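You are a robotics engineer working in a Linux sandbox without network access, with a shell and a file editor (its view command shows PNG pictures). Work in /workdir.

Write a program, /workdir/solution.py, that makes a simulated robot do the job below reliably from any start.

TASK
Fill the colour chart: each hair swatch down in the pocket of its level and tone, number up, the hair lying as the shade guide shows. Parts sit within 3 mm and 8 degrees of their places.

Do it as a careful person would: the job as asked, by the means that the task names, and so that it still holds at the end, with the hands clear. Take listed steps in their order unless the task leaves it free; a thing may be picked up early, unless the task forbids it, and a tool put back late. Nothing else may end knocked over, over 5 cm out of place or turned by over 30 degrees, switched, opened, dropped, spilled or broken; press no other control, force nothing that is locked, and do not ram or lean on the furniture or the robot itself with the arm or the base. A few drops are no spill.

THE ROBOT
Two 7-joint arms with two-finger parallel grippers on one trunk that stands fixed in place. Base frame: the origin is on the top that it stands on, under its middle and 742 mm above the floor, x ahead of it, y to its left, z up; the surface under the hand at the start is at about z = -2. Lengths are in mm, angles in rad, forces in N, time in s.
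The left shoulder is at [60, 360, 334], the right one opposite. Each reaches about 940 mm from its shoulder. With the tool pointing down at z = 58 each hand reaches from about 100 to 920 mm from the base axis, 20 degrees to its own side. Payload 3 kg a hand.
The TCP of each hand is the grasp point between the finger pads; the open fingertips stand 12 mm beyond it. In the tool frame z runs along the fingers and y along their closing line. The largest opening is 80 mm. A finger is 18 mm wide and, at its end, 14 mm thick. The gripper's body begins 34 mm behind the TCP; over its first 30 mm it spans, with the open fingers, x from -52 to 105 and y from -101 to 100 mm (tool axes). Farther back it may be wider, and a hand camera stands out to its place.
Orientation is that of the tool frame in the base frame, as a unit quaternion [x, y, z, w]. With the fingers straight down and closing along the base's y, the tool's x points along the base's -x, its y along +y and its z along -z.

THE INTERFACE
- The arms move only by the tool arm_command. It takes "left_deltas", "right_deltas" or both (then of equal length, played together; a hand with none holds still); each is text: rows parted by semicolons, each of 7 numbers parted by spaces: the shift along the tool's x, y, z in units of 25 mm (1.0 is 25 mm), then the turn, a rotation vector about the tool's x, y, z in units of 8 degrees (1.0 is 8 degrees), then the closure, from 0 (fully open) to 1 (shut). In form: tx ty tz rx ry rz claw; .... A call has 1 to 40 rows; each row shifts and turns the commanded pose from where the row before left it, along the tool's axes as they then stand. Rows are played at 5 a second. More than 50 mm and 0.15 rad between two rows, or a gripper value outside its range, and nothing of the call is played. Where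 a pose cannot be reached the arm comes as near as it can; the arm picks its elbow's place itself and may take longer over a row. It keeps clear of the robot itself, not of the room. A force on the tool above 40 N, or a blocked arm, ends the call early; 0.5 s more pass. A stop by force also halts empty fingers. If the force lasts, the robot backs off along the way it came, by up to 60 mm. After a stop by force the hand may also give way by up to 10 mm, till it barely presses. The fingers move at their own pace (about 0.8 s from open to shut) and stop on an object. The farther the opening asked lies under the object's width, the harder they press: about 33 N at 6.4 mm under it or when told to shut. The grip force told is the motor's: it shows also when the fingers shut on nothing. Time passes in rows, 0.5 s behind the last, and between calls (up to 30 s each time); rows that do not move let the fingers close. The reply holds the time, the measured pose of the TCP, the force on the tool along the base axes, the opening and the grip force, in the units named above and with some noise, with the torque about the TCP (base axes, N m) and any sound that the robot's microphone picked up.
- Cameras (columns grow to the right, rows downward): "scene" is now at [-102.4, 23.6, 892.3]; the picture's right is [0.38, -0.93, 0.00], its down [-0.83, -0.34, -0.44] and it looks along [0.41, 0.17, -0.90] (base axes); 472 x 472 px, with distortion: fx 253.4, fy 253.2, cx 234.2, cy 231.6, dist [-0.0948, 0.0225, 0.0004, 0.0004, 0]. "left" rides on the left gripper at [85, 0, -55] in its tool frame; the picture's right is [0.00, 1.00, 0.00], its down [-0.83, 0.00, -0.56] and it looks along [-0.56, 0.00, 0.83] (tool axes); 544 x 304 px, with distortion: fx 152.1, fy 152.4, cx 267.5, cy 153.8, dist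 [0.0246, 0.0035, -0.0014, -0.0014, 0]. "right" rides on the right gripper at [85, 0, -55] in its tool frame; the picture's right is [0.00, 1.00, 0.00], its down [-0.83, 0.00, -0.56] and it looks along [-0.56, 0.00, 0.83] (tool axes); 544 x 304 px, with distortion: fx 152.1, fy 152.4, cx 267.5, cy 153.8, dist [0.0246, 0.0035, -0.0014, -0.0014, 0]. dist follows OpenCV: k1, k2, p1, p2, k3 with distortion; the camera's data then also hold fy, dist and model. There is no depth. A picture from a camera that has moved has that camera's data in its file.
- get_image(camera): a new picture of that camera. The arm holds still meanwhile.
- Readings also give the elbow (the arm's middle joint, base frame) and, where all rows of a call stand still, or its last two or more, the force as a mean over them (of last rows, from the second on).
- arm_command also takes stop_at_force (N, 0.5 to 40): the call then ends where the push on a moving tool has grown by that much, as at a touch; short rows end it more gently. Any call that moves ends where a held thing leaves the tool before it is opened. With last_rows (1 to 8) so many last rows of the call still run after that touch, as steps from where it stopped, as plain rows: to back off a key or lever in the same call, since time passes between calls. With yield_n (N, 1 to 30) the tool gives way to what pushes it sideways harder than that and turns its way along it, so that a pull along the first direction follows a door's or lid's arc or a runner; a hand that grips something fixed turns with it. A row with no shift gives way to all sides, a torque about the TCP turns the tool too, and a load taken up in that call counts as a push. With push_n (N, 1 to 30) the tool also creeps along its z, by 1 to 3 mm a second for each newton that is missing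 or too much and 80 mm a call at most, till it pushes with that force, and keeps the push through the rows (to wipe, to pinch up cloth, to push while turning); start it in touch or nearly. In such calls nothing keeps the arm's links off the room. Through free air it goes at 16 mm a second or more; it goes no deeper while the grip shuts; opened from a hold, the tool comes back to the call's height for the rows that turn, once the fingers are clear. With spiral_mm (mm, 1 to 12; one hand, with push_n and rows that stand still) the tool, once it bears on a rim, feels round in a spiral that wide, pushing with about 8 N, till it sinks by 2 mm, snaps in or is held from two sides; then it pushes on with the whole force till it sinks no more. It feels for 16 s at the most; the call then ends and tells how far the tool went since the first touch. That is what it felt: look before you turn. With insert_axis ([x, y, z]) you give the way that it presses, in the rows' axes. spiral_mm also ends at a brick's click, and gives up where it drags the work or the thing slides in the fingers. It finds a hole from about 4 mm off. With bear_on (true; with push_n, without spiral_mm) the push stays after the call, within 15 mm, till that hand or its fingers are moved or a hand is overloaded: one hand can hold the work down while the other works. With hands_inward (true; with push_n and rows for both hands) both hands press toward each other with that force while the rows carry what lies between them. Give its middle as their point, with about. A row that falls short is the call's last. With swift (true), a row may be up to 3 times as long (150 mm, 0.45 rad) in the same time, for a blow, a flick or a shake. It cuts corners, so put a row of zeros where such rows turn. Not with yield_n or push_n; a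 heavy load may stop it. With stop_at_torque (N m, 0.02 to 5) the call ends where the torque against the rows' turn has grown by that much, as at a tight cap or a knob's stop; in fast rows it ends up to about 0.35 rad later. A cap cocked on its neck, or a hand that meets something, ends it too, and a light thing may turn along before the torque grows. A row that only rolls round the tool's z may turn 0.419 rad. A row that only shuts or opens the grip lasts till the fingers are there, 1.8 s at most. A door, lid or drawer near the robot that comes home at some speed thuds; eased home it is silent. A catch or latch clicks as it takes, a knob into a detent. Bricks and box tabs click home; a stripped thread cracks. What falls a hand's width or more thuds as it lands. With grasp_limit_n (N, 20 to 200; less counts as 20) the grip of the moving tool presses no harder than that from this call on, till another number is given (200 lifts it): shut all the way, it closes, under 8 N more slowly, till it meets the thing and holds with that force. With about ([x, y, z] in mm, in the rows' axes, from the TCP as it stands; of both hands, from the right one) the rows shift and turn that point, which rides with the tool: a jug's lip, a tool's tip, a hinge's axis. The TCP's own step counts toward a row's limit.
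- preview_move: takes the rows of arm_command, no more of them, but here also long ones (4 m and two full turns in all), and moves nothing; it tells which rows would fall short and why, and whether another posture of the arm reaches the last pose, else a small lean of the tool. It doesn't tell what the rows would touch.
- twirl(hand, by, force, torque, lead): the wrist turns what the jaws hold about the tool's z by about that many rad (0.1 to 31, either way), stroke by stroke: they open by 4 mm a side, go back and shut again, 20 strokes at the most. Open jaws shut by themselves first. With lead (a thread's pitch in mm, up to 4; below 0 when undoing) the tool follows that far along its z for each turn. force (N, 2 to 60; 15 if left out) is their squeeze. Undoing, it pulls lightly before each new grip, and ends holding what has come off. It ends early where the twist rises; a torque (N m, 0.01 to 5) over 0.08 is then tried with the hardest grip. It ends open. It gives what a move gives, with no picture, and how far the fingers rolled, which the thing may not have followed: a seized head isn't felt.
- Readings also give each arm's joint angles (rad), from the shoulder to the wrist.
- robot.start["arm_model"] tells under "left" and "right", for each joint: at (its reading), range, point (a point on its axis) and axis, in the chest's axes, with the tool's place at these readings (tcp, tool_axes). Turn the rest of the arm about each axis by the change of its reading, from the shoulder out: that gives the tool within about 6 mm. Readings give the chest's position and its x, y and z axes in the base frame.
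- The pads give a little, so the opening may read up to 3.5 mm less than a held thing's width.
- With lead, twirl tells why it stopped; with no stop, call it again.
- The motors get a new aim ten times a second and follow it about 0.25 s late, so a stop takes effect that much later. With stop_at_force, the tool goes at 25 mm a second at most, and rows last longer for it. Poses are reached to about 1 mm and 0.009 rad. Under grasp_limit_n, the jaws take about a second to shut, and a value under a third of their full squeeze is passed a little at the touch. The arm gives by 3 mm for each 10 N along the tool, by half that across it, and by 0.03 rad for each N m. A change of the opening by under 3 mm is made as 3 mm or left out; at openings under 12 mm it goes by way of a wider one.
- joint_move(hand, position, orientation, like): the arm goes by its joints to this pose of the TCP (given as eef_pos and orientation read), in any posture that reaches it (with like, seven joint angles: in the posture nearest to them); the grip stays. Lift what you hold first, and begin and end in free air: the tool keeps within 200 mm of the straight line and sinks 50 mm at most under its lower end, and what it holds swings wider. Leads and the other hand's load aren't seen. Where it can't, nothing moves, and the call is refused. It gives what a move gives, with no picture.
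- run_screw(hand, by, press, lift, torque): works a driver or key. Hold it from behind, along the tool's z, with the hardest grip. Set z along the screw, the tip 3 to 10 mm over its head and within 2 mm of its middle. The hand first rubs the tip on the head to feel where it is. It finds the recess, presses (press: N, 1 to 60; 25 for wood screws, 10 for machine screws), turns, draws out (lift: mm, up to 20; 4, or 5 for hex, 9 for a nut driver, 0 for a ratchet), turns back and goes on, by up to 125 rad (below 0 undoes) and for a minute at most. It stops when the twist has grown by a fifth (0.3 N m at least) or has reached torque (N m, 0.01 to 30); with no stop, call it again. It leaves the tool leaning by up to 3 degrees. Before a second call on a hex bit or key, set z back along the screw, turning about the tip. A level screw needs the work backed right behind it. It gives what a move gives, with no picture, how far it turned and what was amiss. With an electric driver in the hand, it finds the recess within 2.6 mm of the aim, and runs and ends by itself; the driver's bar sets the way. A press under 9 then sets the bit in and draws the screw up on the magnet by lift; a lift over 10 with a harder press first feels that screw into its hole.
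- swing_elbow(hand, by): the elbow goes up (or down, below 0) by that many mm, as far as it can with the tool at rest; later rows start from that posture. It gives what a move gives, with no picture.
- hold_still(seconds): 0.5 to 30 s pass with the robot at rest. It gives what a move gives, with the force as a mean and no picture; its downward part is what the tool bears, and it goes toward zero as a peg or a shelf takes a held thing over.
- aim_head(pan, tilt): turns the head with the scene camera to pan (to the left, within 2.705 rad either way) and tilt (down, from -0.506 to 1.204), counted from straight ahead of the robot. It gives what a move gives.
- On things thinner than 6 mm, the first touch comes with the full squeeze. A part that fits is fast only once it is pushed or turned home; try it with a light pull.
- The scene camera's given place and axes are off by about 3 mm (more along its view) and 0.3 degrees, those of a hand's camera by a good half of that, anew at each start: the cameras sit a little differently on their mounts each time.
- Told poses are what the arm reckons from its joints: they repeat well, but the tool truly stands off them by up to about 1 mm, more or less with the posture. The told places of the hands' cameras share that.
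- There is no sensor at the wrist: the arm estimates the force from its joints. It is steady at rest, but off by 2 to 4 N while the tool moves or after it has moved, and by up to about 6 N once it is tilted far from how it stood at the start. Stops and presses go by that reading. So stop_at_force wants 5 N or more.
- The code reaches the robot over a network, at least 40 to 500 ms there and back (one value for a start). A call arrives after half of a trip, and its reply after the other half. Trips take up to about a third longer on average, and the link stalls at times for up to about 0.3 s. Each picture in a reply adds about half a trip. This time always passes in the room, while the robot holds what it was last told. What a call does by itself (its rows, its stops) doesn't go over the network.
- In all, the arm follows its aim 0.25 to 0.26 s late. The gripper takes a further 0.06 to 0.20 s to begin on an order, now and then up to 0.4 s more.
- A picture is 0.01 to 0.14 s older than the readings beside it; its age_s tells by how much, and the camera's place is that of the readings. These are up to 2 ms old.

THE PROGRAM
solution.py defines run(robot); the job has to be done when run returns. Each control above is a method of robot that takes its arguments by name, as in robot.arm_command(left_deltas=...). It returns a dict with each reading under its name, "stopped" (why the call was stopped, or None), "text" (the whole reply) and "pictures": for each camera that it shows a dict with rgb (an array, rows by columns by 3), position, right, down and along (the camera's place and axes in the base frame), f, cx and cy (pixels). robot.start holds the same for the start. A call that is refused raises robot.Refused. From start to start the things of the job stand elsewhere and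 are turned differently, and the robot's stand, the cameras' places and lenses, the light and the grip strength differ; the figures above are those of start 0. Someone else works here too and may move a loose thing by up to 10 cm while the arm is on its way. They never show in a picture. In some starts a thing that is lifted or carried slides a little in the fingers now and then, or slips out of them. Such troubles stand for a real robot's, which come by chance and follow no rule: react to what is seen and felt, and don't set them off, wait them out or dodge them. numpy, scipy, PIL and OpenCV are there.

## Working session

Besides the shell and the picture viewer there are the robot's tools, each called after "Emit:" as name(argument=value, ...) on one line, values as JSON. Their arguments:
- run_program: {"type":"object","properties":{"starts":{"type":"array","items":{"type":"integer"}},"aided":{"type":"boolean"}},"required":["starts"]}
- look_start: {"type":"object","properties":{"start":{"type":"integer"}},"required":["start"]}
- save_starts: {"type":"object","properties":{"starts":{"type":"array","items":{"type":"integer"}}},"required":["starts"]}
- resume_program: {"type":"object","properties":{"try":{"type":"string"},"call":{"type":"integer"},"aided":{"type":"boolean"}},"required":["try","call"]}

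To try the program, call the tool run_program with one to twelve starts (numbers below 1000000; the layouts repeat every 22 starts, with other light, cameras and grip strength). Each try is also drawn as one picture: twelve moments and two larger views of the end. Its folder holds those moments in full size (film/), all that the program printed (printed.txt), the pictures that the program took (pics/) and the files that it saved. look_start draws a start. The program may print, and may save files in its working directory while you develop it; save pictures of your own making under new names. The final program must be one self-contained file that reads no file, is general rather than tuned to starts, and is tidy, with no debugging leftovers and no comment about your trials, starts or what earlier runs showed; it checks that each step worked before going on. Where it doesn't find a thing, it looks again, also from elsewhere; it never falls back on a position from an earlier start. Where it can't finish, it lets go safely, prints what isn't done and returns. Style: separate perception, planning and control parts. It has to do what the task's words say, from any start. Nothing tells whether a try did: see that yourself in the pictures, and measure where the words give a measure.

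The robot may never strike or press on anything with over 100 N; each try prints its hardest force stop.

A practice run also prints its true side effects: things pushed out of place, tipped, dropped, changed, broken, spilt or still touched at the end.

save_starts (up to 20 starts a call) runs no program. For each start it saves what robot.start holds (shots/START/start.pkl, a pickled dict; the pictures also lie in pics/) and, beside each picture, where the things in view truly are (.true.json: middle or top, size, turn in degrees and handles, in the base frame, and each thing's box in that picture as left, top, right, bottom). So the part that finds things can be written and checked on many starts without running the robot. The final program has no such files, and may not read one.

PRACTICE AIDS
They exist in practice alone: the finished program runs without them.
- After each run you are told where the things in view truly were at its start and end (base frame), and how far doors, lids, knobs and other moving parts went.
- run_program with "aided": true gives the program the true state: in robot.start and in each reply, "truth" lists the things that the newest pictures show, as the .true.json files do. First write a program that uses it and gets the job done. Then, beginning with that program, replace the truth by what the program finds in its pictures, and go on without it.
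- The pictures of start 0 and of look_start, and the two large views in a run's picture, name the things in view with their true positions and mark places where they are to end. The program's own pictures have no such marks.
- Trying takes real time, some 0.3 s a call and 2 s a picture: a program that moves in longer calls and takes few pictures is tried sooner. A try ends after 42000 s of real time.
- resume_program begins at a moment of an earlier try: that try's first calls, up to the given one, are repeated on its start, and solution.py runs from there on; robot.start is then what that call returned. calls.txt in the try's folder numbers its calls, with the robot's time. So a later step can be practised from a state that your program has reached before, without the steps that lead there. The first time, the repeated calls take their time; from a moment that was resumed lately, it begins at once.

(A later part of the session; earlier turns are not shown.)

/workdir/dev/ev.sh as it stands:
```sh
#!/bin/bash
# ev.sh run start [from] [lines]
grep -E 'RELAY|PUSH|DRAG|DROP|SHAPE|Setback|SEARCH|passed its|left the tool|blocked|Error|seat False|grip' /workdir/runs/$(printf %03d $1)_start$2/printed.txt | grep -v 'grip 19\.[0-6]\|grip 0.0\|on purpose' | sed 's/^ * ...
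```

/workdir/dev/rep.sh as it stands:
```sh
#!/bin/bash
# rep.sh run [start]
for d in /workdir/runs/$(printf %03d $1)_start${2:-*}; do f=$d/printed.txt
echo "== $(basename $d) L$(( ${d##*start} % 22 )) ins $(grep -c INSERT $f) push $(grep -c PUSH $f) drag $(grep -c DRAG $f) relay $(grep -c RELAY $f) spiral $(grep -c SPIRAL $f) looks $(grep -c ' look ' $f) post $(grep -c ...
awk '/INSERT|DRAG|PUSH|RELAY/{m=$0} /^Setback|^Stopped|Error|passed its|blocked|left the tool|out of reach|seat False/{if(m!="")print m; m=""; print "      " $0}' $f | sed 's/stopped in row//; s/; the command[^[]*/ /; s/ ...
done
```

Emit:
run_program(starts=[0,25,42,37,36,31,35,40], aided=true)

```text
start 0: the program ran to its end; ended at 1079 s after 608 calls; force stops 0; side effects: none; picture: runs/018_start0/film.png
truly, at the start (base frame, mm): hair swatch middle [267.0, -138.0, 7.0], turned 44.0 degrees; hair swatch middle [124.0, -99.0, 7.0], turned 20.0 degrees; hair swatch middle [272.0, 408.0, 7.0], turned 174.0 degrees; hair swatch middle [93.0, -4.0, 7.0], turned 123.0 degrees; hair swatch middle [387.0, 387.0, 7.0], turned -3.0 degrees; hair swatch middle [194.0, -82.0, 7.0], turned 23.0 degrees; hair swatch middle [39.0, 228.0, 7.0], turned -127.0 degrees; hair swatch middle [485.0, 420.0, 7.0], turned -104.0 degrees; hair swatch middle [556.0, 247.0, 7.0], turned 142.0 degrees; hair swatch middle [458.0, 334.0, 7.0], turned 101.0 degrees; hair swatch middle [252.0, -45.0, 7.0], turned -148.0 degrees; hair swatch middle [629.0, 447.0, 7.0], turned -116.0 degrees; hair swatch middle [128.0, 118.0, 7.0], turned -27.0 degrees; hair swatch middle [395.0, 577.0, 7.0], turned 150.0 degrees; hair swatch middle [184.0, 31.0, 7.0], turned -117.0 degrees; hair swatch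 middle [697.0, 195.0, 7.0], turned 155.0 degrees
truly, at the end (base frame, mm): hair swatch middle [469.0, 114.0, 17.0], turned -134.0 degrees; hair swatch middle [438.0, 81.0, 17.0], turned -134.0 degrees; hair swatch middle [405.0, 48.0, 17.0], turned -134.0 degrees; hair swatch middle [374.0, 15.0, 17.0], turned -134.0 degrees; hair swatch middle [420.0, 162.0, 17.0], turned -134.0 degrees; hair swatch middle [387.0, 129.0, 17.0], turned -135.0 degrees; hair swatch middle [356.0, 96.0, 17.0], turned -134.0 degrees; hair swatch middle [324.0, 62.0, 17.0], turned -134.0 degrees; hair swatch middle [370.0, 210.0, 17.0], turned -134.0 degrees; hair swatch middle [338.0, 177.0, 17.0], turned -134.0 degrees; hair swatch middle [306.0, 144.0, 17.0], turned -134.0 degrees; hair swatch middle [274.0, 111.0, 17.0], turned -134.0 degrees; hair swatch middle [320.0, 258.0, 17.0], turned -134.0 degrees; hair swatch middle [288.0, 225.0, 17.0], turned -134.0 degrees; hair swatch middle [257.0, 191.0, 17.0], turned -134.0 degrees; hair swatch middle [224.0, 158.0, 17.0], turned -134.0 degrees
 2.8s
1075.5    posture right [ 353.9 -245.2  471.2] -0.349 -> -0.171 -0.17 
1076.7    posture right [ 353.9 -245.2  471.2] -0.171 -> 0.003 -0.0 
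All swatches are in their pockets.
cpu 227 pics 122
                                                                                                                                                                                                                                                                                                                                                                                                                                                                                                                                                                                                                                                                                                                                                                                                                                                                                                                                                                                                                                                                                                                                                                                                                                                                                                                                                                                                                                                                                                                                                                                                                                                                                                                                                                                                                                                                                                                                                                                                                                                                                                                                                                                                                                                                                                                                                                                            .

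start 25: the program ran to its end; ended at 827 s after 516 calls; force stops 1, the hardest at 40 N; side effects: none; picture: runs/018_start25/film.png
truly, at the start (base frame, mm): hair swatch middle [249.0, -299.0, 2.0], turned -73.0 degrees; hair swatch middle [519.0, -182.0, 2.0], turned 148.0 degrees; hair swatch middle [294.0, 261.0, 2.0], turned -15.0 degrees; hair swatch middle [405.0, -241.0, 2.0], turned -160.0 degrees; hair swatch middle [164.0, 143.0, 2.0], turned -10.0 degrees; hair swatch middle [415.0, -377.0, 2.0], turned 8.0 degrees; hair swatch middle [412.0, 223.0, 2.0], turned 109.0 degrees; hair swatch middle [235.0, 166.0, 2.0], turned 178.0 degrees; hair swatch middle [386.0, 337.0, 2.0], turned -112.0 degrees; hair swatch middle [491.0, -298.0, 2.0], turned -70.0 degrees; hair swatch middle [116.0, 224.0, 2.0], turned -172.0 degrees; hair swatch middle [310.0, -229.0, 2.0], turned 26.0 degrees; hair swatch middle [484.0, 256.0, 2.0], turned 108.0 degrees; hair swatch middle [328.0, -423.0, 2.0], turned -29.0 degrees; hair swatch middle [258.0, 373.0, 2.0], turned -23.0 degrees; shade guide middle [670.0, 15.0, 126.0], turned -84.0 degrees
truly, at the end (base frame, mm): hair swatch middle [456.0, 45.0, 12.0], turned -83.0 degrees; hair swatch middle [461.0, 0.0, 12.0], turned -83.0 degrees; hair swatch middle [467.0, -46.0, 12.0], turned -83.0 degrees; hair swatch middle [473.0, -91.0, 12.0], turned -83.0 degrees; hair swatch middle [388.0, 38.0, 12.0], turned -83.0 degrees; hair swatch middle [393.0, -8.0, 12.0], turned -83.0 degrees; hair swatch middle [398.0, -53.0, 12.0], turned -83.0 degrees; hair swatch middle [404.0, -99.0, 12.0], turned -83.0 degrees; hair swatch middle [320.0, 29.0, 12.0], turned -83.0 degrees; hair swatch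 middle [324.0, -16.0, 12.0], turned -83.0 degrees; hair swatch middle [330.0, -62.0, 12.0], turned -83.0 degrees; hair swatch middle [336.0, -108.0, 12.0], turned -83.0 degrees; hair swatch middle [251.0, 22.0, 12.0], turned -83.0 degrees; hair swatch middle [256.0, -24.0, 12.0], turned -83.0 degrees; hair swatch middle [261.0, -70.0, 12.0], turned -84.0 degrees; hair swatch middle [266.0, -115.0, 12.0], turned -83.0 degrees
> 0.007 -0.0 
 823.1    posture left [364.9 367.1 468.3] -0.349 -> -0.188 -0.17 
 824.4    posture left [364.9 367.1 468.3] -0.188 -> -0.003 0.0 
All swatches are in their pockets.
cpu 134 pics 101
                                                                                                                                                                                                                                                                                                                                                                                                                                                                                                                                                                                                                                                                                                                                                                                                                                                                                                                                                                                                                                                                                                                                                                                                                                                                                                                                                                                                                                                                                                                                                                                                                                                                                                                                                                                                                                            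                                                                                                                                                                                                                                                                                                                                                                                                                                                                                                                                                .

start 42: the program ran to its end; ended at 1733 s after 825 calls; force stops 0; side effects: none; picture: runs/018_start42/film.png
truly, at the start (base frame, mm): hair swatch middle [485.0, -15.0, 2.0], turned -143.0 degrees; hair swatch middle [411.0, -235.0, 2.0], turned 66.0 degrees; hair swatch middle [62.0, 247.0, 2.0], turned -71.0 degrees; hair swatch middle [157.0, -232.0, 2.0], turned 110.0 degrees; hair swatch middle [216.0, 143.0, 2.0], turned -20.0 degrees; hair swatch middle [349.0, -376.0, 2.0], turned 83.0 degrees; hair swatch middle [489.0, -460.0, 2.0], turned 163.0 degrees; hair swatch middle [378.0, 205.0, 2.0], turned -175.0 degrees; hair swatch middle [209.0, 319.0, 2.0], turned 78.0 degrees; hair swatch middle [143.0, 246.0, 2.0], turned 127.0 degrees; hair swatch middle [362.0, -302.0, 2.0], turned 97.0 degrees; hair swatch middle [92.0, 71.0, 2.0], turned -63.0 degrees; hair swatch middle [308.0, -443.0, 2.0], turned -81.0 degrees; hair swatch middle [358.0, 328.0, 2.0], turned 118.0 degrees; hair swatch middle [506.0, -221.0, 2.0], turned 107.0 degrees; hair swatch middle [430.0, 137.0, 2.0], turned 81.0 degrees
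truly, at the end (base frame, mm): hair swatch middle [414.0, 19.0, 12.0], turned -80.0 degrees; hair swatch middle [422.0, -26.0, 12.0], turned -80.0 degrees; hair swatch middle [62.0, 247.0, 2.0], turned -71.0 degrees; hair swatch middle [438.0, -117.0, 12.0], turned -80.0 degrees; hair swatch middle [346.0, 7.0, 12.0], turned -80.0 degrees; hair swatch middle [354.0, -39.0, 12.0], turned -79.0 degrees; hair swatch middle [362.0, -84.0, 12.0], turned -80.0 degrees; hair swatch middle [370.0, -129.0, 12.0], turned -80.0 degrees; hair swatch middle [277.0, -5.0, 12.0], turned -80.0 degrees; hair swatch middle [286.0, -51.0, 12.0], turned -80.0 degrees; hair swatch middle [293.0, -96.0, 12.0], turned -80.0 degrees; hair swatch middle [301.0, -141.0, 12.0], turned -80.0 degrees; hair swatch middle [209.0, -17.0, 12.0], turned -80.0 degrees; hair swatch middle [218.0, -63.0, 12.0], turned -80.0 degrees; hair swatch middle [226.0, -108.0, 12.0], turned -80.0 degrees; hair swatch middle [233.0, -153.0, 12.0], turned -80.0 degrees
 -> 0.037 0.05 
1730.7    posture right [ 370.6 -391.5  494.2] -0.215 -> -0.11 -0.11 
1731.9    posture right [ 370.6 -391.5  494.2] -0.11 -> -0.01 -0.0 
Not in their pockets: 8.1.
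cpu 416 pics 138
                                                                                                                                                                                                                                                                                                                                                                                                                                                                                                                                                                                                                                                                                                                                                                                                                                                                                                                                                                                                                                                                                                                                                                                                                                                                                                                                                                                                                                                                                                                                                                                                                                                                                                                                                                                                                                                                                                                                                                                                                                                                                                                                                                                                                                                                                                                                                                                            .

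start 37: the program ran to its end; ended at 1543 s after 720 calls; force stops 0; side effects: none; picture: runs/018_start37/film.png
truly, at the start (base frame, mm): hair swatch middle [521.0, -285.0, 7.0], turned -18.0 degrees; hair swatch middle [55.0, -160.0, 7.0], turned 124.0 degrees; hair swatch middle [323.0, 271.0, 7.0], turned -104.0 degrees; hair swatch middle [259.0, -387.0, 7.0], turned 20.0 degrees; hair swatch middle [473.0, 231.0, 7.0], turned 71.0 degrees; hair swatch middle [435.0, -320.0, 7.0], turned -74.0 degrees; hair swatch middle [277.0, -289.0, 7.0], turned -150.0 degrees; hair swatch middle [534.0, 54.0, 7.0], turned 20.0 degrees; hair swatch middle [189.0, 365.0, 7.0], turned 112.0 degrees; hair swatch middle [342.0, 372.0, 7.0], turned 68.0 degrees; hair swatch middle [448.0, -195.0, 7.0], turned -144.0 degrees; hair swatch middle [107.0, 105.0, 7.0], turned -172.0 degrees; hair swatch middle [369.0, -202.0, 7.0], turned 68.0 degrees; hair swatch middle [541.0, -54.0, 7.0], turned -2.0 degrees; hair swatch middle [158.0, -168.0, 7.0], turned -12.0 degrees; hair swatch middle [127.0, -88.0, 7.0], turned 153.0 degrees
truly, at the end (base frame, mm): hair swatch middle [468.0, 28.0, 17.0], turned -90.0 degrees; hair swatch middle [467.0, -18.0, 17.0], turned -90.0 degrees; hair swatch middle [467.0, -65.0, 17.0], turned -91.0 degrees; hair swatch middle [467.0, -111.0, 17.0], turned -91.0 degrees; hair swatch middle [399.0, 27.0, 17.0], turned -90.0 degrees; hair swatch middle [398.0, -18.0, 17.0], turned -90.0 degrees; hair swatch middle [399.0, -65.0, 17.0], turned -91.0 degrees; hair swatch middle [399.0, -111.0, 17.0], turned -90.0 degrees; hair swatch middle [189.0, 365.0, 7.0], turned 112.0 degrees; hair swatch middle [330.0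, -18.0, 17.0], turned -90.0 degrees; hair swatch middle [329.0, -64.0, 17.0], turned -90.0 degrees; hair swatch middle [329.0, -110.0, 17.0], turned -90.0 degrees; hair swatch middle [261.0, 28.0, 17.0], turned -90.0 degrees; hair swatch middle [260.0, -18.0, 17.0], turned -90.0 degrees; hair swatch middle [261.0, -65.0, 17.0], turned -90.0 degrees; hair swatch middle [260.0, -110.0, 17.0], turned -90.0 degrees
9/1.5/2.1) 1.3s
1539.6    posture right [ 367.6 -390.2  494.3] -0.333 -> -0.159 -0.17 
1541.2    posture right [ 367.6 -390.2  494.3] -0.159 -> 0.0 -0.0 
Not in their pockets: 4.4.
cpu 384 pics 145
                                                                                                                                                                                                                                                                                                                                                                                                                                                                                                                                                                                                                                                                                                                                                                                                                                                                                                                                                                                                                                                                                                                                                                                                                                                                                                                                                                                                                                                                                                                                                                                                                                                                                                                                                                                                                                                          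                                                                                                                                                                                                                                                                                                                                                                                                                                                                                                                                  .

start 36: the program ran to its end; ended at 1572 s after 876 calls; force stops 0; side effects: none; picture: runs/018_start36/film.png
truly, at the start (base frame, mm): hair swatch middle [448.0, 6.0, 7.0], turned -8.0 degrees; hair swatch middle [92.0, 112.0, 7.0], turned -126.0 degrees; hair swatch middle [590.0, 307.0, 7.0], turned -173.0 degrees; hair swatch middle [154.0, -90.0, 7.0], turned 58.0 degrees; hair swatch middle [35.0, -90.0, 7.0], turned 114.0 degrees; hair swatch middle [272.0, -55.0, 7.0], turned 95.0 degrees; hair swatch middle [501.0, 81.0, 7.0], turned 127.0 degrees; hair swatch middle [512.0, 350.0, 7.0], turned -71.0 degrees; hair swatch middle [305.0, 384.0, 7.0], turned 121.0 degrees; hair swatch middle [382.0, -111.0, 7.0], turned -104.0 degrees; hair swatch middle [344.0, 509.0, 7.0], turned 78.0 degrees; hair swatch middle [328.0, -180.0, 7.0], turned 156.0 degrees; hair swatch middle [393.0, 362.0, 7.0], turned -129.0 degrees; hair swatch middle [229.0, -256.0, 7.0], turned -111.0 degrees; hair swatch middle [526.0, 550.0, 7.0], turned -60.0 degrees; shade guide middle [631.0, 36.0, 131.0], turned -124.0 degrees
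truly, at the end (base frame, mm): hair swatch middle [461.0, 136.0, 17.0], turned -124.0 degrees; hair swatch middle [436.0, 98.0, 17.0], turned -124.0 degrees; hair swatch middle [410.0, 60.0, 17.0], turned -123.0 degrees; hair swatch middle [384.0, 22.0, 17.0], turned -124.0 degrees; hair swatch middle [108.0, 455.0, 7.0], turned -105.0 degrees; hair swatch middle [378.0, 137.0, 17.0], turned -124.0 degrees; hair swatch middle [352.0, 98.0, 17.0], turned -123.0 degrees; hair swatch middle [327.0, 60.0, 17.0], turned -124.0 degrees; hair swatch middle [346.0, 213.0, 17.0], turned -123.0 degrees; hair swatch middle [320.0, 175.0, 17.0], turned -123.0 degrees; hair swatch middle [294.0, 136.0, 17.0], turned -123.0 degrees; hair swatch middle [270.0, 99.0, 17.0], turned -124.0 degrees; hair swatch middle [288.0, 251.0, 17.0], turned -123.0 degrees; hair swatch middle [263.0, 213.0, 17.0], turned -124.0 degrees; hair swatch middle [237.0, 175.0, 17.0], turned -124.0 degrees; hair swatch middle [212.0, 136.0, 17.0], turned -124.0 degrees
1(0.99/2.2/4.4) 4.1(0.99/2.0/7.0) 1.0s
1560.5 #871 look [127. 450.   8.] 0 
1560.5 #871 look [127. 450.   8.] 75.0 
1566.3    read 4.3(0.98/1.5/3.1) 1.4s
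Not in their pockets: 4.3.
cpu 384 pics 199
                                                                                                                                                                                                                                                                                                                                                                                                                                                                                                                                                                                                                                                                                                                                                                                                                                                                                                                                                                                                                                                                                                                                                                                                                                                                                                                                                                                                                                                                                                                                                                                                                                                                                                                                                                                                                                                                                                                                                                                                                                                                                                                                                                                                                                                                                                                                                                                            .

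start 31: the program ran to its end; ended at 767 s after 443 calls; force stops 0; side effects: none; picture: runs/018_start31/film.png
truly, at the start (base frame, mm): hair swatch middle [468.0, -237.0, 1.0], turned 141.0 degrees; hair swatch middle [320.0, -448.0, 1.0], turned -96.0 degrees; hair swatch middle [522.0, -126.0, 1.0], turned -8.0 degrees; hair swatch middle [234.0, -273.0, 1.0], turned -12.0 degrees; hair swatch middle [311.0, 134.0, 1.0], turned 136.0 degrees; hair swatch middle [106.0, -135.0, 1.0], turned -7.0 degrees; hair swatch middle [415.0, -374.0, 1.0], turned -35.0 degrees; hair swatch middle [498.0, 237.0, 1.0], turned -85.0 degrees; hair swatch middle [430.0, 291.0, 1.0], turned 108.0 degrees; hair swatch middle [500.0, 159.0, 1.0], turned 167.0 degrees; hair swatch middle [162.0, -261.0, 1.0], turned 126.0 degrees; hair swatch middle [247.0, 289.0, 1.0], turned 172.0 degrees; hair swatch middle [317.0, -329.0, 1.0], turned -5.0 degrees; hair swatch middle [329.0, 214.0, 1.0], turned -128.0 degrees; hair swatch middle [342.0, -254.0, 1.0], turned 20.0 degrees; hair swatch middle [134.0, 160.0, 1.0], turned 173.0 degrees
truly, at the end (base frame, mm): hair swatch middle [459.0, -14.0, 11.0], turned -91.0 degrees; hair swatch middle [459.0, -60.0, 11.0], turned -91.0 degrees; hair swatch middle [457.0, -106.0, 11.0], turned -92.0 degrees; hair swatch middle [457.0, -152.0, 11.0], turned -91.0 degrees; hair swatch middle [390.0, -13.0, 11.0], turned -91.0 degrees; hair swatch middle [389.0, -59.0, 11.0], turned -90.0 degrees; hair swatch middle [388.0, -105.0, 11.0], turned -91.0 degrees; hair swatch middle [388.0, -151.0, 11.0], turned -91.0 degrees; hair swatch middle [322.0, -12.0, 11.0], turned -91.0 degrees; hair swatch middle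 [320.0, -57.0, 11.0], turned -90.0 degrees; hair swatch middle [320.0, -103.0, 11.0], turned -91.0 degrees; hair swatch middle [319.0, -150.0, 11.0], turned -91.0 degrees; hair swatch middle [252.0, -11.0, 11.0], turned -90.0 degrees; hair swatch middle [251.0, -56.0, 11.0], turned -91.0 degrees; hair swatch middle [250.0, -103.0, 11.0], turned -91.0 degrees; hair swatch middle [249.0, -148.0, 11.0], turned -91.0 degrees
1.5/3.7) 10.4s
 764.7    posture left [368.2 391.6 493.3] -0.311 -> -0.164 -0.16 
 765.9    posture left [368.2 391.6 493.3] -0.164 -> -0.003 0.0 
All swatches are in their pockets.
cpu 130 pics 92
                                                                                                                                                                                                                                                                                                                                                                                                                                                                                                                                                                                                                                                                                                                                                                                                                                                                                                                                                                                                                                                                                                                                                                                                                                                                                                                                                                                                                                                                                                                                                                                                                                                                                                                                                                                                                                                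                                                                                                                                                                                                                                                                                                                                                                                                                                                                                                                                            .

start 35: the program ran to its end; ended at 1193 s after 662 calls; force stops 0; side effects: none; picture: runs/018_start35/film.png
truly, at the start (base frame, mm): hair swatch middle [200.0, -316.0, 8.0], turned -119.0 degrees; hair swatch middle [611.0, -324.0, 8.0], turned -122.0 degrees; hair swatch middle [212.0, 129.0, 8.0], turned 44.0 degrees; hair swatch middle [353.0, -358.0, 8.0], turned 167.0 degrees; hair swatch middle [136.0, 110.0, 8.0], turned -76.0 degrees; hair swatch middle [167.0, -205.0, 8.0], turned -146.0 degrees; hair swatch middle [323.0, -285.0, 8.0], turned -132.0 degrees; hair swatch middle [50.0, 209.0, 8.0], turned -73.0 degrees; hair swatch middle [259.0, 68.0, 8.0], turned -79.0 degrees; hair swatch middle [144.0, -118.0, 8.0], turned -56.0 degrees; hair swatch middle [473.0, -289.0, 8.0], turned -162.0 degrees; hair swatch middle [188.0, 224.0, 8.0], turned 90.0 degrees; hair swatch middle [465.0, -410.0, 8.0], turned -55.0 degrees; hair swatch middle [366.0, 184.0, 8.0], turned -87.0 degrees; hair swatch middle [404.0, -273.0, 8.0], turned -146.0 degrees; hair swatch middle [394.0, 302.0, 8.0], turned 43.0 degrees
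truly, at the end (base frame, mm): hair swatch middle [463.0, -8.0, 18.0], turned -77.0 degrees; hair swatch middle [473.0, -53.0, 18.0], turned -77.0 degrees; hair swatch middle [484.0, -97.0, 18.0], turned -77.0 degrees; hair swatch middle [493.0, -142.0, 18.0], turned -77.0 degrees; hair swatch middle [396.0, -23.0, 18.0], turned -77.0 degrees; hair swatch middle [406.0, -68.0, 18.0], turned -78.0 degrees; hair swatch middle [416.0, -113.0, 18.0], turned -78.0 degrees; hair swatch middle [426.0, -158.0, 18.0], turned -77.0 degrees; hair swatch middle [328.0, -39.0, 18.0], turned -78.0 degrees; hair swatch middle [339.0, -84.0, 18.0], turned -77.0 degrees; hair swatch middle [349.0, -129.0, 18.0], turned -77.0 degrees; hair swatch middle [358.0, -172.0, 18.0], turned -78.0 degrees; hair swatch middle [261.0, -54.0, 18.0], turned -78.0 degrees; hair swatch middle [271.0, -99.0, 18.0], turned -77.0 degrees; hair swatch middle [282.0, -143.0, 18.0], turned -78.0 degrees; hair swatch middle [292.0, -189.0, 18.0], turned -77.0 degrees
 1.7s
1190.5    posture right [ 368.6 -392.2  493.7] -0.201 -> -0.103 -0.1 
1191.6    posture right [ 368.6 -392.2  493.7] -0.103 -> -0.016 -0.0 
All swatches are in their pockets.
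cpu 267 pics 132
                                                                                                                                                                                                                                                                                                                                                                                                                                                                                                                                                                                                                                                                                                                                                                                                                                                                                                                                                                                                                                                                                                                                                                                                                                                                                                                                                                                                                                                                                                                                                                                                                                                                                                                                                                                                                                                                                                                                                                                                                                                                                                                                                                                                                                                                                                                                                                                            .

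start 40: the program ran to its end; ended at 877 s after 479 calls; force stops 0; side effects: none; picture: runs/018_start40/film.png
truly, at the start (base frame, mm): hair swatch middle [556.0, -135.0, 5.0], turned -90.0 degrees; hair swatch middle [151.0, -52.0, 5.0], turned -12.0 degrees; hair swatch middle [616.0, 444.0, 5.0], turned 96.0 degrees; hair swatch middle [413.0, -261.0, 5.0], turned 159.0 degrees; hair swatch middle [247.0, -62.0, 5.0], turned 166.0 degrees; hair swatch middle [344.0, -190.0, 5.0], turned 64.0 degrees; hair swatch middle [411.0, 435.0, 5.0], turned 173.0 degrees; hair swatch middle [515.0, 325.0, 5.0], turned -169.0 degrees; hair swatch middle [485.0, 533.0, 5.0], turned -2.0 degrees; hair swatch middle [542.0, -20.0, 5.0], turned 115.0 degrees; hair swatch middle [307.0, 322.0, 5.0], turned 80.0 degrees; hair swatch middle [350.0, -84.0, 5.0], turned -112.0 degrees; hair swatch middle [232.0, 401.0, 5.0], turned 102.0 degrees; hair swatch middle [227.0, -154.0, 5.0], turned 52.0 degrees; hair swatch middle [443.0, 302.0, 5.0], turned -75.0 degrees; shade guide middle [699.0, 149.0, 129.0], turned -90.0 degrees
truly, at the end (base frame, mm): hair swatch middle [476.0, 173.0, 15.0], turned -89.0 degrees; hair swatch middle [477.0, 127.0, 15.0], turned -89.0 degrees; hair swatch middle [478.0, 82.0, 15.0], turned -89.0 degrees; hair swatch middle [479.0, 36.0, 15.0], turned -89.0 degrees; hair swatch middle [407.0, 172.0, 15.0], turned -89.0 degrees; hair swatch middle [408.0, 126.0, 15.0], turned -89.0 degrees; hair swatch middle [409.0, 80.0, 15.0], turned -89.0 degrees; hair swatch middle [409.0, 35.0, 15.0], turned -89.0 degrees; hair swatch middle [338.0, 171.0, 15.0], turned -89.0 degrees; hair swatch middle [339.0, 125.0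, 15.0], turned -89.0 degrees; hair swatch middle [339.0, 79.0, 15.0], turned -89.0 degrees; hair swatch middle [340.0, 34.0, 15.0], turned -89.0 degrees; hair swatch middle [269.0, 170.0, 15.0], turned -89.0 degrees; hair swatch middle [270.0, 124.0, 15.0], turned -89.0 degrees; hair swatch middle [270.0, 78.0, 15.0], turned -89.0 degrees; hair swatch middle [271.0, 33.0, 15.0], turned -89.0 degrees
) 2.5s
 875.0    posture right [ 368.3 -393.1  492. ] -0.246 -> -0.124 -0.12 
 876.1    posture right [ 368.3 -393.1  492. ] -0.124 -> -0.01 0.0 
All swatches are in their pockets.
cpu 184 pics 104
                                                                                                                                                                                                                                                                                                                                                                                                                                                                                                                                                                                                                                                                                                                                                                                                                                                                                                                                                                                                                                                                                                                                                                                                                                                                                                                                                                                                                                                                                                                                                                                                                                                                                                                                                                                                                                                                      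                                                                                                                                                                                                                                                                                                                                                                                                                                                                                                                      .
```

```bash
cd /workdir/dev; ./rep.sh 18 '*' 0; ./ev.sh 18 42 | head -50
```

```text
== 018_start0 L0 ins 18 push 1 drag 4 relay 3 spiral 4 looks 30 post 63 prev 3 slid 2 | cpu 227 pics 122 | All swatches are in their pockets.
== 018_start25 L3 ins 18 push 4 drag 0 relay 0 spiral 1 looks 18 post 44 prev 0 slid 2 | cpu 134 pics 101 | All swatches are in their pockets.
== 018_start31 L9 ins 16 push 2 drag 0 relay 1 spiral 4 looks 17 post 33 prev 0 slid 0 | cpu 130 pics 92 | All swatches are in their pockets.
== 018_start35 L13 ins 18 push 5 drag 1 relay 5 spiral 5 looks 38 post 59 prev 0 slid 0 | cpu 267 pics 132 | All swatches are in their pockets.
== 018_start36 L14 ins 15 push 2 drag 17 relay 3 spiral 5 looks 78 post 64 prev 0 slid 1 | cpu 384 pics 199 | Not in their pockets: 4.3.
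== 018_start37 L15 ins 15 push 4 drag 16 relay 3 spiral 7 looks 61 post 100 prev 45 slid 2 | cpu 384 pics 145 | Not in their pockets: 4.4.
== 018_start40 L18 ins 17 push 3 drag 1 relay 1 spiral 2 looks 20 post 33 prev 0 slid 0 | cpu 184 pics 104 | All swatches are in their pockets.
== 018_start42 L20 ins 18 push 4 drag 16 relay 1 spiral 2 looks 60 post 177 prev 45 slid 0 | cpu 416 pics 138 | Not in their pockets: 8.1.
SEARCH 16
!the fingers met something at swatch 10.1.
!the fingers met something at swatch 10.1.
#313 PUSH 6.4 right cost 6 [126 233 -7. ] 126 h150 p-24 op80 turn0 [216 244 -7. ] 126.8
#339 PUSH 6.4 right cost 3.5 [216. 246 -6.9] 149 h120 p0 op80 turn0 [246. 246 -6.9] 149.6
#371 PUSH 10 left cost 6.2 [138 -238 -8. ] 110 h-15 p-15 op80 turn0 [228. -230 -8. ] 110.4
#408 PUSH 4.4 right cost 6.8 [188 323 -7.4] 78 h130 p35 op80 turn0 [194 233 -7.4] 78.5
!there is no clear way.
#457 RELAY 4.1 right cost 7.1 [497 -30 -7. ] -143 h0 p-12 op32 turn0 [401 133 -7.3] -135.0
grip 14.9
#489 DRAG 8.1 left cost 12 [79 253 -7.7] -70 h-160 p52 op80 turn0 [161 214 -7.7] -70.5
STOP #496 21 (left hand): the arm was blocked (arm near the robot's body) [65.9, 205.5, 89.5] [-2.5, -0.3, -0.2] 80.0
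!the arm was stopped on its way.
#503 DRAG 8.1 left cost 14 [79 253 -6.9] -71 h-160 p52 op80 turn0 [160 213 -6.9] -71.2
!there is no clear way.
#521 DRAG 8.1 left cost 16 [79 253 -7.1] -70 h-160 p52 op80 turn0 [160 214 -7.1] -70.9
!there is no clear way.
#539 DRAG 8.1 right cost 14 [79 253 -7.2] -69 h-160 p52 op80 turn0 [148 195 -7.2] -69.9
!the arm was stopped on its way.
#549 DRAG 8.1 left cost 18 [79 253 -7. ] -70 h-160 p52 op80 turn0 [160 214 -7. ] -70.9
!there is no clear way.
#566 DRAG 8.1 left cost 20 [79 253 -7. ] -71 h-160 p52 op80 turn0 [160. 213 -7. ] -71.6
!there is no clear way.
#584 DRAG 8.1 right cost 16 [79 253 -7.5] -69 h-160 p52 op80 turn0 [148 196. -7.5] -69.9
!there is no clear way.
#597 DRAG 8.1 left cost 21 [79 253 -7.1] -70 h-160 p52 op80 turn0 [148 195 -7.1] -70.6
!there is no clear way.
#615 DRAG 8.1 left cost 23 [79 253 -6.9] -71 h-160 p52 op80 turn0 [160 213 -6.9] -71.4
!there is no clear way.
#632 DRAG 8.1 right cost 18 [79 253 -6.8] -70 h-160 p52 op80 turn0 [148 195 -6.8] -70.0
!there is no clear way.
#645 DRAG 8.1 left cost 25 [79 253 -7.3] -70 h-160 p52 op80 turn0 [147 195 -7.3] -70.4
!there is no clear way.
#663 DRAG 8.1 left cost 26 [79 253 -6.4] -71 h-160 p52 op80 turn0 [160 214 -6.4] -71.0
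!there is no clear way.
#681 DRAG 8.1 left cost 28 [79 253 -6.4] -70 h-160 p52 op80 turn0 [148 195 -6.4] -70.5
!there is no clear way.
#699 DRAG 8.1 right cost 24 [79 253 -7.3] -70 h-160 p52 op80 turn0 [130 179 -7.3] -70.3
!there is no clear way.
#706 DRAG 8.1 right cost 21 [79 253 -7. ] -70 h-160 p52 op80 turn0 [148 195 -7. ] -70.1
!there is no clear way.
#719 DRAG 8.1 left cost 30 [79 253 -7.2] -70 h-160 p52 op80 turn0 [160 214 -7.2] -70.9
!there is no clear way.
```

```bash
cd /workdir/dev; ./ev.sh 18 37 | head -50; echo; ./ev.sh 18 36 1 70
```

```text
SEARCH 16
#219 RELAY 4.1 right cost 5 [527 -266. -2.9] -18 h180 p0 op32 turn0 [490. -267 -2.5] 45.0
grip 14.8
#255 RELAY 10 left cost 5.5 [527. 72 -3.5] 20 h180 p0 op32 turn0 [479. 144 -2.5] -135.0
grip 14.8
#297 PUSH 10 left cost 5.5 [118 -105 -3.4] 152 h-145 p-15 op80 turn0 [150 -156. -3.4] 152.6
#330 PUSH 10 left cost 5.7 [252 -367 -2.9] 20 h-90 p20 op80 turn0 [309 -347 -2.9] 20.0
#361 PUSH 10 right cost 5.9 [109 85 -3.1] -172 h-130 p-24 op0 turn0 [169 77 -3.1] -172.3
#400 RELAY 6.6 left cost 6.1 [541 -34 -2.7] -2.6 h180 p-12 op32 turn0 [478 -187 -2.5] -45.0
grip 14.8
#446 PUSH 6.1 right cost 7.6 [38 -170 -2.3] 123 h135 p35 op80 turn0 [126 -188 -2.3] 123.7
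#480 DRAG 4.4 right cost 12 [170. 357 -3.2] 111 h40 p52 op80 turn0 [259 344 -3.2] 111.7
!there is no clear way.
#490 DRAG 4.4 left cost 12 [170. 357 -3.2] 111 h100 p52 op80 turn0 [259 344 -3.2] 111.7
STOP #494 16 (left hand): the arm was blocked (arm near the robot's body) [213.3, 337, 121.4] [1, -1.6, -3.1] 80.2
!the arm was stopped on its way.
#500 DRAG 4.4 left cost 12 [170. 357 -3.2] 111 h40 p52 op80 turn0 [259 344 -3.2] 111.7
!there is no clear way.
#509 DRAG 4.4 right cost 13 [170. 357 -3.2] 111 h-100 p-35 op80 turn0 [180 268 -3.2] 111.7
!there is no clear way.
#518 DRAG 4.4 right cost 14 [170. 357 -3.2] 111 h40 p52 op80 turn0 [259 344 -3.2] 111.7
!there is no clear way.
#525 DRAG 4.4 left cost 14 [170. 357 -3.2] 111 h100 p52 op80 turn0 [259 344 -3.2] 111.7
!there is no clear way.
#538 DRAG 4.4 left cost 14 [170. 357 -3.2] 111 h40 p52 op80 turn0 [259 344 -3.2] 111.7
!there is no clear way.
#547 DRAG 4.4 right cost 15 [170. 357 -3.2] 111 h-100 p-35 op80 turn0 [180 268 -3.2] 111.7
!there is no clear way.
#556 DRAG 4.4 right cost 15 [170. 357 -3.2] 111 h40 p52 op80 turn0 [259 344 -3.2] 111.7
!there is no clear way.
#563 DRAG 4.4 left cost 16 [170. 357 -3.2] 111 h100 p52 op80 turn0 [259 344 -3.2] 111.7
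!there is no clear way.
#576 DRAG 4.4 left cost 16 [170. 357 -3.2] 111 h40 p52 op80 turn0 [259 344 -3.2] 111.7
!there is no clear way.
#585 DRAG 4.4 right cost 16 [170. 357 -3.2] 111 h-100 p-35 op80 turn0 [180 268 -3.2] 111.7
!there is no clear way.
#594 DRAG 4.4 right cost 17 [170. 357 -3.2] 111 h40 p52 op80 turn0 [259 344 -3.2] 111.7
!there is no clear way.
#601 DRAG 4.4 left cost 17 [170. 357 -3.2] 111 h100 p52 op80 turn0 [259 344 -3.2] 111.7
!there is no clear way.
#614 DRAG 4.4 left cost 17 [170. 357 -3.2] 111 h40 p52 op80 turn0 [259 344 -3.2] 111.7
!there is no clear way.
#623 DRAG 4.4 right cost 18 [170. 357 -3.2] 111 h-100 p-35 op80 turn0 [180 268 -3.2] 111.7
!there is no clear way.

SEARCH 16
SHAPE None
#295 PUSH 6.4 right cost 4 [287 373 -1.4] 120 h-45 p20 op80 turn0 [316 366. -1.4] 120.9
#347 RELAY 10 left cost 5.8 [485 69 -2.9] 126 h0 p-12 op32 turn0 [312 -16 -1.9] -45.0
grip 14.8
#390 RELAY 4.1 left cost 6.2 [450 25 -2.4] -7.8 h0 p20 op32 turn0 [350 -88 -1.9] 135.0
grip 14.8
#434 RELAY 6.1 right cost 6.9 [108 100 -1.6] -125 h180 p-24 op32 turn0 [201 -67 -1.9] -135.0
grip 14.8
#475 DRAG 6.3 left cost 12 [16 -98 -1.7] 114 h-160 p-35 op80 turn0 [106 -107 -1.7] 114.6
#497 PUSH 6.3 left cost 5 [105 -105 -1.4] 114 h-20 p20 op80 turn0 [161 -126 -1.4] 114.5
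#528 DRAG 4.3 left cost 12 [168 449 -2.8] -104 h-40 p52 op0 turn0 [255 474 -2.8] -104.1
!swatch 4.3 hardly moved.
#548 DRAG 4.3 left cost 13 [159 440 -2.8] -114 h-40 p52 op80 turn0 [241 403 -2.8] -114.4
!swatch 4.3 hardly moved.
#563 DRAG 4.3 left cost 12 [158 441 -1.6] -116 h-40 p52 op80 turn0 [239 401 -1.6] -116.5
!swatch 4.3 hardly moved.
#578 DRAG 4.3 left cost 13 [155 442 -1.9] -118 h-40 p52 op80 turn0 [234 398 -1.9] -118.8
!swatch 4.3 hardly moved.
#593 DRAG 4.3 left cost 13 [154 442 -2.1] -118 h-40 p52 op80 turn0 [231 489 -2.1] -118.6
!swatch 4.3 hardly moved.
#608 DRAG 4.3 left cost 13 [155 443 -2.4] -118 h-40 p52 op80 turn0 [231 490 -2.4] -118.1
!swatch 4.3 hardly moved.
#623 DRAG 4.3 left cost 13 [152 443 -2.3] -114 h-40 p52 op80 turn0 [234 405 -2.3] -114.6
!swatch 4.3 hardly moved.
#638 DRAG 4.3 left cost 13 [143 446 -1.7] -114 h-40 p52 op80 turn0 [216 499 -1.7] -114.3
!swatch 4.3 hardly moved.
#653 DRAG 4.3 left cost 13 [142 454 -1.7] -112 h-40 p52 op80 turn0 [225 420 -1.7] -112.2
!swatch 4.3 hardly moved.
#668 DRAG 4.3 left cost 13 [135. 455 -2. ] -118 h-40 p52 op80 turn0 [211 502 -2. ] -118.2
!swatch 4.3 hardly moved.
#683 DRAG 4.3 left cost 13 [131 455 -2.6] -122 h20 p52 op80 turn0 [198 516 -2.6] -122.6
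!swatch 4.3 hardly moved.
#698 DRAG 4.3 left cost 13 [132 453 -2.1] -123 h20 p52 op80 turn0 [200 513 -2.1] -123.5
!swatch 4.3 hardly moved.
#713 DRAG 4.3 left cost 13 [134. 452. -1.5] -120 h-40 p52 op80 turn0 [198 515. -1.5] -120.6
!swatch 4.3 hardly moved.
#728 DRAG 4.3 left cost 13 [130 450 -2.4] -114 h-40 p52 op80 turn0 [204 503. -2.4] -114.5
!swatch 4.3 hardly moved.
#743 DRAG 4.3 left cost 13 [132 456. -1.6] -107 h-40 p52 op80 turn0 [198 516 -1.6] -107.7
!swatch 4.3 hardly moved.
#758 DRAG 4.3 left cost 13 [130 456 -2.6] -106 h-40 p52 op80 turn0 [220 454 -2.6] -106.3
!swatch 4.3 hardly moved.
```

```bash
cd /workdir/dev; f=/workdir/runs/018_start36/printed.txt; awk '/#528 DRAG/,/#593 DRAG/' $f | cut -c1-250 | sed 's/the force on the tool changed by as much as was asked; the commanded pose now lies on the row.s li//'; awk '/#475 DRAG/,/#497 PUSH/' $f | grep STOP | cut -c1-250; grep -h -A12 DRAG /workdir/runs/018_start{0,35,40}/printed.txt | grep 'DRAG\|STOP\|Setback' | sed 's/the force on the tool changed by as much as was asked; the commanded pose now lies on the row.s li//' | cut -c1-200
```

```text
1005.6 #528 DRAG 4.3 left cost 12.5 [168.8 449.7  -2.8] -104.1 h-40 p52 op0 turn0 [255.3 474.4  -2.8] -104.1
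1005.6    posture left [394.3 125.8  60.7] -0.571 -> -0.358 -0.38 
1011.2    posture left [394.3 125.8  60.7] -0.358 -> -0.169 -0.19 
1012.4    posture left [394.3 125.8  60.7] -0.169 -> 0.0 0.0 
1018.0    read  1.4s
1018.0 #534 look [169. 450.  -3.] 0 
1021.4    read 4.3(0.98/1.6/3.9) 3.1s
1025.0    STOP #540 stopped in row 14 (left hand): n [169.1, 450.5, 31.2] [-0.2, 0.1, 2.3] 0.0
1036.2    read  0.0s
1036.2 #544 look [256. 475.   8.] 0 
1038.3    read 4.3(0.98/1.6/4.3) 2.5s
Setback: swatch 4.3 hardly moved.
1041.1 #548 DRAG 4.3 left cost 13.2 [159.3 440.8  -2.8] -114.4 h-40 p52 op80 turn0 [241.2 403.7  -2.8] -114.4
1047.2    read 4.3(0.98/1.5/2.9) 1.5s
1050.1    read 4.3(0.89/1.4/1.4) 0.3s
1050.1    STOP #555 stopped in row 14 (left hand): n [141.2, 485.4, 30.9] [0.1, -0.3, 3.6] 79.9
1062.0    read  0.1s
1062.0 #559 look [242. 405.   6.] 0 
1064.2    read 4.3(0.98/1.6/3.9) 4.6(0.99/1.8/5.7) 3.9s
Setback: swatch 4.3 hardly moved.
1067.0 #563 DRAG 4.3 left cost 12.9 [158.9 441.6  -1.6] -116.5 h-40 p52 op80 turn0 [239.5 401.5  -1.6] -116.5
1072.9    read 4.3(0.98/1.4/3.0) 1.4s
1075.8    read 4.3(0.91/1.4/1.5) 0.4s
1075.8    STOP #570 stopped in row 14 (left hand): n [141.2, 486.8, 30.9] [1.1, -0.7, 3.1] 79.9
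1087.6    read  0.2s
1087.6 #574 look [240. 402.   9.] 0 
1089.8    read 4.3(0.98/1.6/4.5) 4.6(0.98/1.8/5.5) 3.2s
Setback: swatch 4.3 hardly moved.
1092.7 #578 DRAG 4.3 left cost 13.4 [155.9 442.1  -1.9] -118.8 h-40 p52 op80 turn0 [234.8 398.8  -1.9] -118.8
1098.4    read 4.3(0.98/1.5/3.1) 2.3s
1101.3    read 4.3(0.90/1.4/1.5) 0.5s
1101.3    STOP #585 stopped in row 14 (left hand): n [141.0, 487.9, 31.0] [3.0, -0.3, 8.2] 79.9
1112.8    read  0.1s
1112.8 #589 look [234. 398.   7.] 0 
1115.0    read 4.3(0.98/1.6/4.2) 4.6(0.98/1.8/5.3) 1.4s
Setback: swatch 4.3 hardly moved.
1117.5 #593 DRAG 4.3 left cost 13.4 [154.4 442.2  -2.1] -118.6 h-40 p52 op80 turn0 [231.3 489.1  -2.1] -118.6
 931.0    STOP #490 stopped in row 16 (left hand): the force on the tool changed by as much as was asked; the commanded pose now lies on the row's lin [47.7, -66.0, 31.4] [-0.5, 0.5, 2.1] 79.9
 801.1 #459 DRAG 10.1 left cost 11.9 [ 75.9 -15.5  -2.1] 123.5 h40 p52 op0 turn0 [135.5  51.9  -2.1] 123.5
 830.2    STOP #473 stopped in row 14 (left hand): n [78.2, -17.9, 30.1] [-0.8, 2.7, 1.9] 0.0
 912.5 #514 DRAG 8.3 left cost 14.4 [ 54.4 215.9  -2.3] -127.1 h-100 p52 op0 turn0 [126.2 161.6  -2.3] -127.1
 929.0    STOP #523 stopped in row 14 (left hand): n [55.7, 216.4, 30.2] [-0.2, 0.6, -0.8] 0.0
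Setback: swatch 8.3 hardly moved.
 944.7 #531 DRAG 8.3 left cost 15.4 [ 48.8 221.6  -2.2] -127.5 h-100 p52 op0 turn0 [120.2 166.9  -2.2] -127.5
 979.8    STOP #550 stopped in row 14 (left hand): n [49.5, 218.9, 30.4] [-2.1, 0.5, 2.7] 0.0
 995.6 #558 DRAG 8.3 left cost 17.4 [ 42.2 227.6  -2.2] -130.5 h-140 p52 op80 turn0 [110.6 169.1  -2.2] -130.5
1004.9    STOP #565 stopped in row 16 (left hand): n [86.1, 224.7, 30.2] [-1.4, 1.0, -0.5] 79.6
1108.6 #610 DRAG 10.3 right cost 11.4 [ 69.3 215.4  -0.8] -73.4 h-20 p-15 op80 turn0 [148.4 172.5  -0.8] -73.4
1133.3    STOP #625 stopped in row 13 (right hand):  [113.1, 220.3, 31.9] [-4.8, -1.5, 1.3] 80.0
 778.9 #428 DRAG 6.6 right cost 11.1 [211.6 397.   -4.1] 102.4 h40 p44 op80 turn0 [287.5 348.5  -4.1] 102.4
 807.3    STOP #442 stopped in row 15 (right hand):  [240.0, 434.5, 29.1] [-0.8, -0.3, 2.1] 79.6
```

```bash
cd /workdir/dev; f=/workdir/runs/018_start42/printed.txt; awk '/#489 DRAG/,/#549 DRAG/' $f | grep -v 'read\|look' | cut -c1-330 | head -40; f=/workdir/runs/018_start37/printed.txt; awk '/#480 DRAG/,/#518 DRAG/' $f | grep -v 'read\|look\|posture' | cut -c1-330 | head -30
```

```text
 917.0 #489 DRAG 8.1 left cost 12.9 [ 79.9 253.1  -7.7] -70.5 h-160 p52 op80 turn0 [161.1 214.3  -7.7] -70.5
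 917.0    posture right [432.9  21.9  50.6] -0.213 -> -0.002 -0.0 
 927.2    posture right [ 367.8 -391.5  494.1] -0.305 -> -0.164 -0.15 
 928.5    posture right [ 367.8 -391.5  494.1] -0.164 -> -0.003 -0.0 
 929.8    STOP #496 stopped in row 21 (left hand): the arm was blocked (arm near the robot's body); the commanded pose is now the measured one [65.9, 205.5, 89.5] [-2.5, -0.3, -0.2] 80.0
Setback: the arm was stopped on its way.
 955.4 #503 DRAG 8.1 left cost 14.7 [ 79.5 253.6  -6.9] -71.2 h-160 p52 op80 turn0 [160.2 213.8  -6.9] -71.2
 955.4    posture right [113.7 193.4  74.5] 0.593 -> 0.595 0.62 
 966.4    posture right [113.7 193.4  74.5] 0.595 -> 0.627 0.65 
 979.2    posture right [ 316.2 -195.3  376.2] -0.339 -> -0.145 -0.17 
 980.5    posture right [ 316.2 -195.3  376.2] -0.145 -> 0.019 -0.0 
 984.0    posture right [ 367.7 -391.8  494. ] -0.267 -> -0.126 -0.13 
 985.3    posture right [ 367.7 -391.8  494. ] -0.126 -> -0.01 -0.0 
 986.5    PREVIEW left hand would fall short: row 21, 22, 23 (row 21: the arm would meet the robot's body; short by 19.0 mm and 0.0 rad; another posture of the arm reaches the last pose) ... , 23 (row 21: the arm would meet the robot's body; short by 19.0 mm and 0.0 rad; another posture of the arm reaches the last pose)
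 986.5    PREVIEW left hand would fall short: row 22, 23, 24 (row 22: the arm would meet the robot's body; short by 19.0 mm and 0.0 rad; another posture of the arm reaches the last pose) ... , 24 (row 22: the arm would meet the robot's body; short by 19.0 mm and 0.0 rad; another posture of the arm reaches the last pose)
 986.5    PREVIEW left hand would fall short: row 22, 23, 24 (row 22: the arm would meet the robot's body; short by 34.0 mm and 0.0 rad; another posture of the arm reaches the last pose) ... , 24 (row 22: the arm would meet the robot's body; short by 34.0 mm and 0.0 rad; another posture of the arm reaches the last pose)
Setback: there is no clear way.
1002.7 #521 DRAG 8.1 left cost 16.5 [ 79.6 253.9  -7.1] -70.9 h-160 p52 op80 turn0 [160.5 214.5  -7.1] -70.9
1002.7    posture right [113.  195.   74.3] 0.593 -> 0.592 0.62 
1013.8    posture right [113.  195.   74.3] 0.592 -> 0.632 0.65 
1026.7    posture right [ 315.2 -194.3  376.5] -0.342 -> -0.143 -0.17 
1028.0    posture right [ 315.2 -194.3  376.5] -0.143 -> 0.017 -0.0 
1031.5    posture right [ 368.4 -391.7  492.8] -0.276 -> -0.134 -0.14 
1032.8    posture right [ 368.4 -391.7  492.8] -0.134 -> -0.005 -0.0 
1034.0    PREVIEW left hand would fall short: row 21, 22, 23 (row 21: the arm would meet the robot's body; short by 19.0 mm and 0.0 rad; another posture of the arm reaches the last pose) ... , 23 (row 21: the arm would meet the robot's body; short by 19.0 mm and 0.0 rad; another posture of the arm reaches the last pose)
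1034.0    PREVIEW left hand would fall short: row 22, 23, 24 (row 22: the arm would meet the robot's body; short by 19.0 mm and 0.0 rad; another posture of the arm reaches the last pose) ... , 24 (row 22: the arm would meet the robot's body; short by 19.0 mm and 0.0 rad; another posture of the arm reaches the last pose)
1034.0    PREVIEW left hand would fall short: row 22, 23, 24 (row 22: the arm would meet the robot's body; short by 34.0 mm and 0.0 rad; another posture of the arm reaches the last pose) ... , 24 (row 22: the arm would meet the robot's body; short by 34.0 mm and 0.0 rad; another posture of the arm reaches the last pose)
Setback: there is no clear way.
1050.3 #539 DRAG 8.1 right cost 14.7 [ 79.6 253.4  -7.2] -69.9 h-160 p52 op80 turn0 [148.6 195.6  -7.2] -69.9
1050.3    posture right [114.4 195.8  74.6] 0.59 -> 0.592 0.62 
1057.3    posture right [114.4 195.8  74.6] 0.592 -> 0.627 0.65 
1060.0    posture right [ 62.7 215.5  69.1] 0.618 -> 0.642 0.69 
1061.0    STOP #545 out of reach, approached as far as the arm can: row 1 (row 1: the arm would meet the robot's body; short by 17.0 mm and 0.087 rad) [60.8, 216.2, 68.7] [3.4, 0.0, 3.3] 79.8
Setback: the arm was stopped on its way.
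1064.5 #549 DRAG 8.1 left cost 18.2 [ 79.7 253.7  -7. ] -70.9 h-160 p52 op80 turn0 [160.6 214.4  -7. ] -70.9
1079.2 #480 DRAG 4.4 right cost 12.3 [170.  357.8  -3.2] 111.7 h40 p52 op80 turn0 [259.1 344.8  -3.2] 111.7
Setback: there is no clear way.
1100.9 #490 DRAG 4.4 left cost 12.7 [170.  357.8  -3.2] 111.7 h100 p52 op80 turn0 [259.1 344.8  -3.2] 111.7
1114.8    STOP #494 stopped in row 16 (left hand): the arm was blocked (arm near the robot's body); the commanded pose is now the measured one [213.3, 337.0, 121.4] [1.0, -1.6, -3.1] 80.2
Setback: the arm was stopped on its way.
1131.3 #500 DRAG 4.4 left cost 12.7 [170.  357.8  -3.2] 111.7 h40 p52 op80 turn0 [259.1 344.8  -3.2] 111.7
Setback: there is no clear way.
1152.9 #509 DRAG 4.4 right cost 13.4 [170.  357.8  -3.2] 111.7 h-100 p-35 op80 turn0 [180.5 268.4  -3.2] 111.7
Setback: there is no clear way.
1166.1 #518 DRAG 4.4 right cost 14.0 [170.  357.8  -3.2] 111.7 h40 p52 op80 turn0 [259.1 344.8  -3.2] 111.7
```

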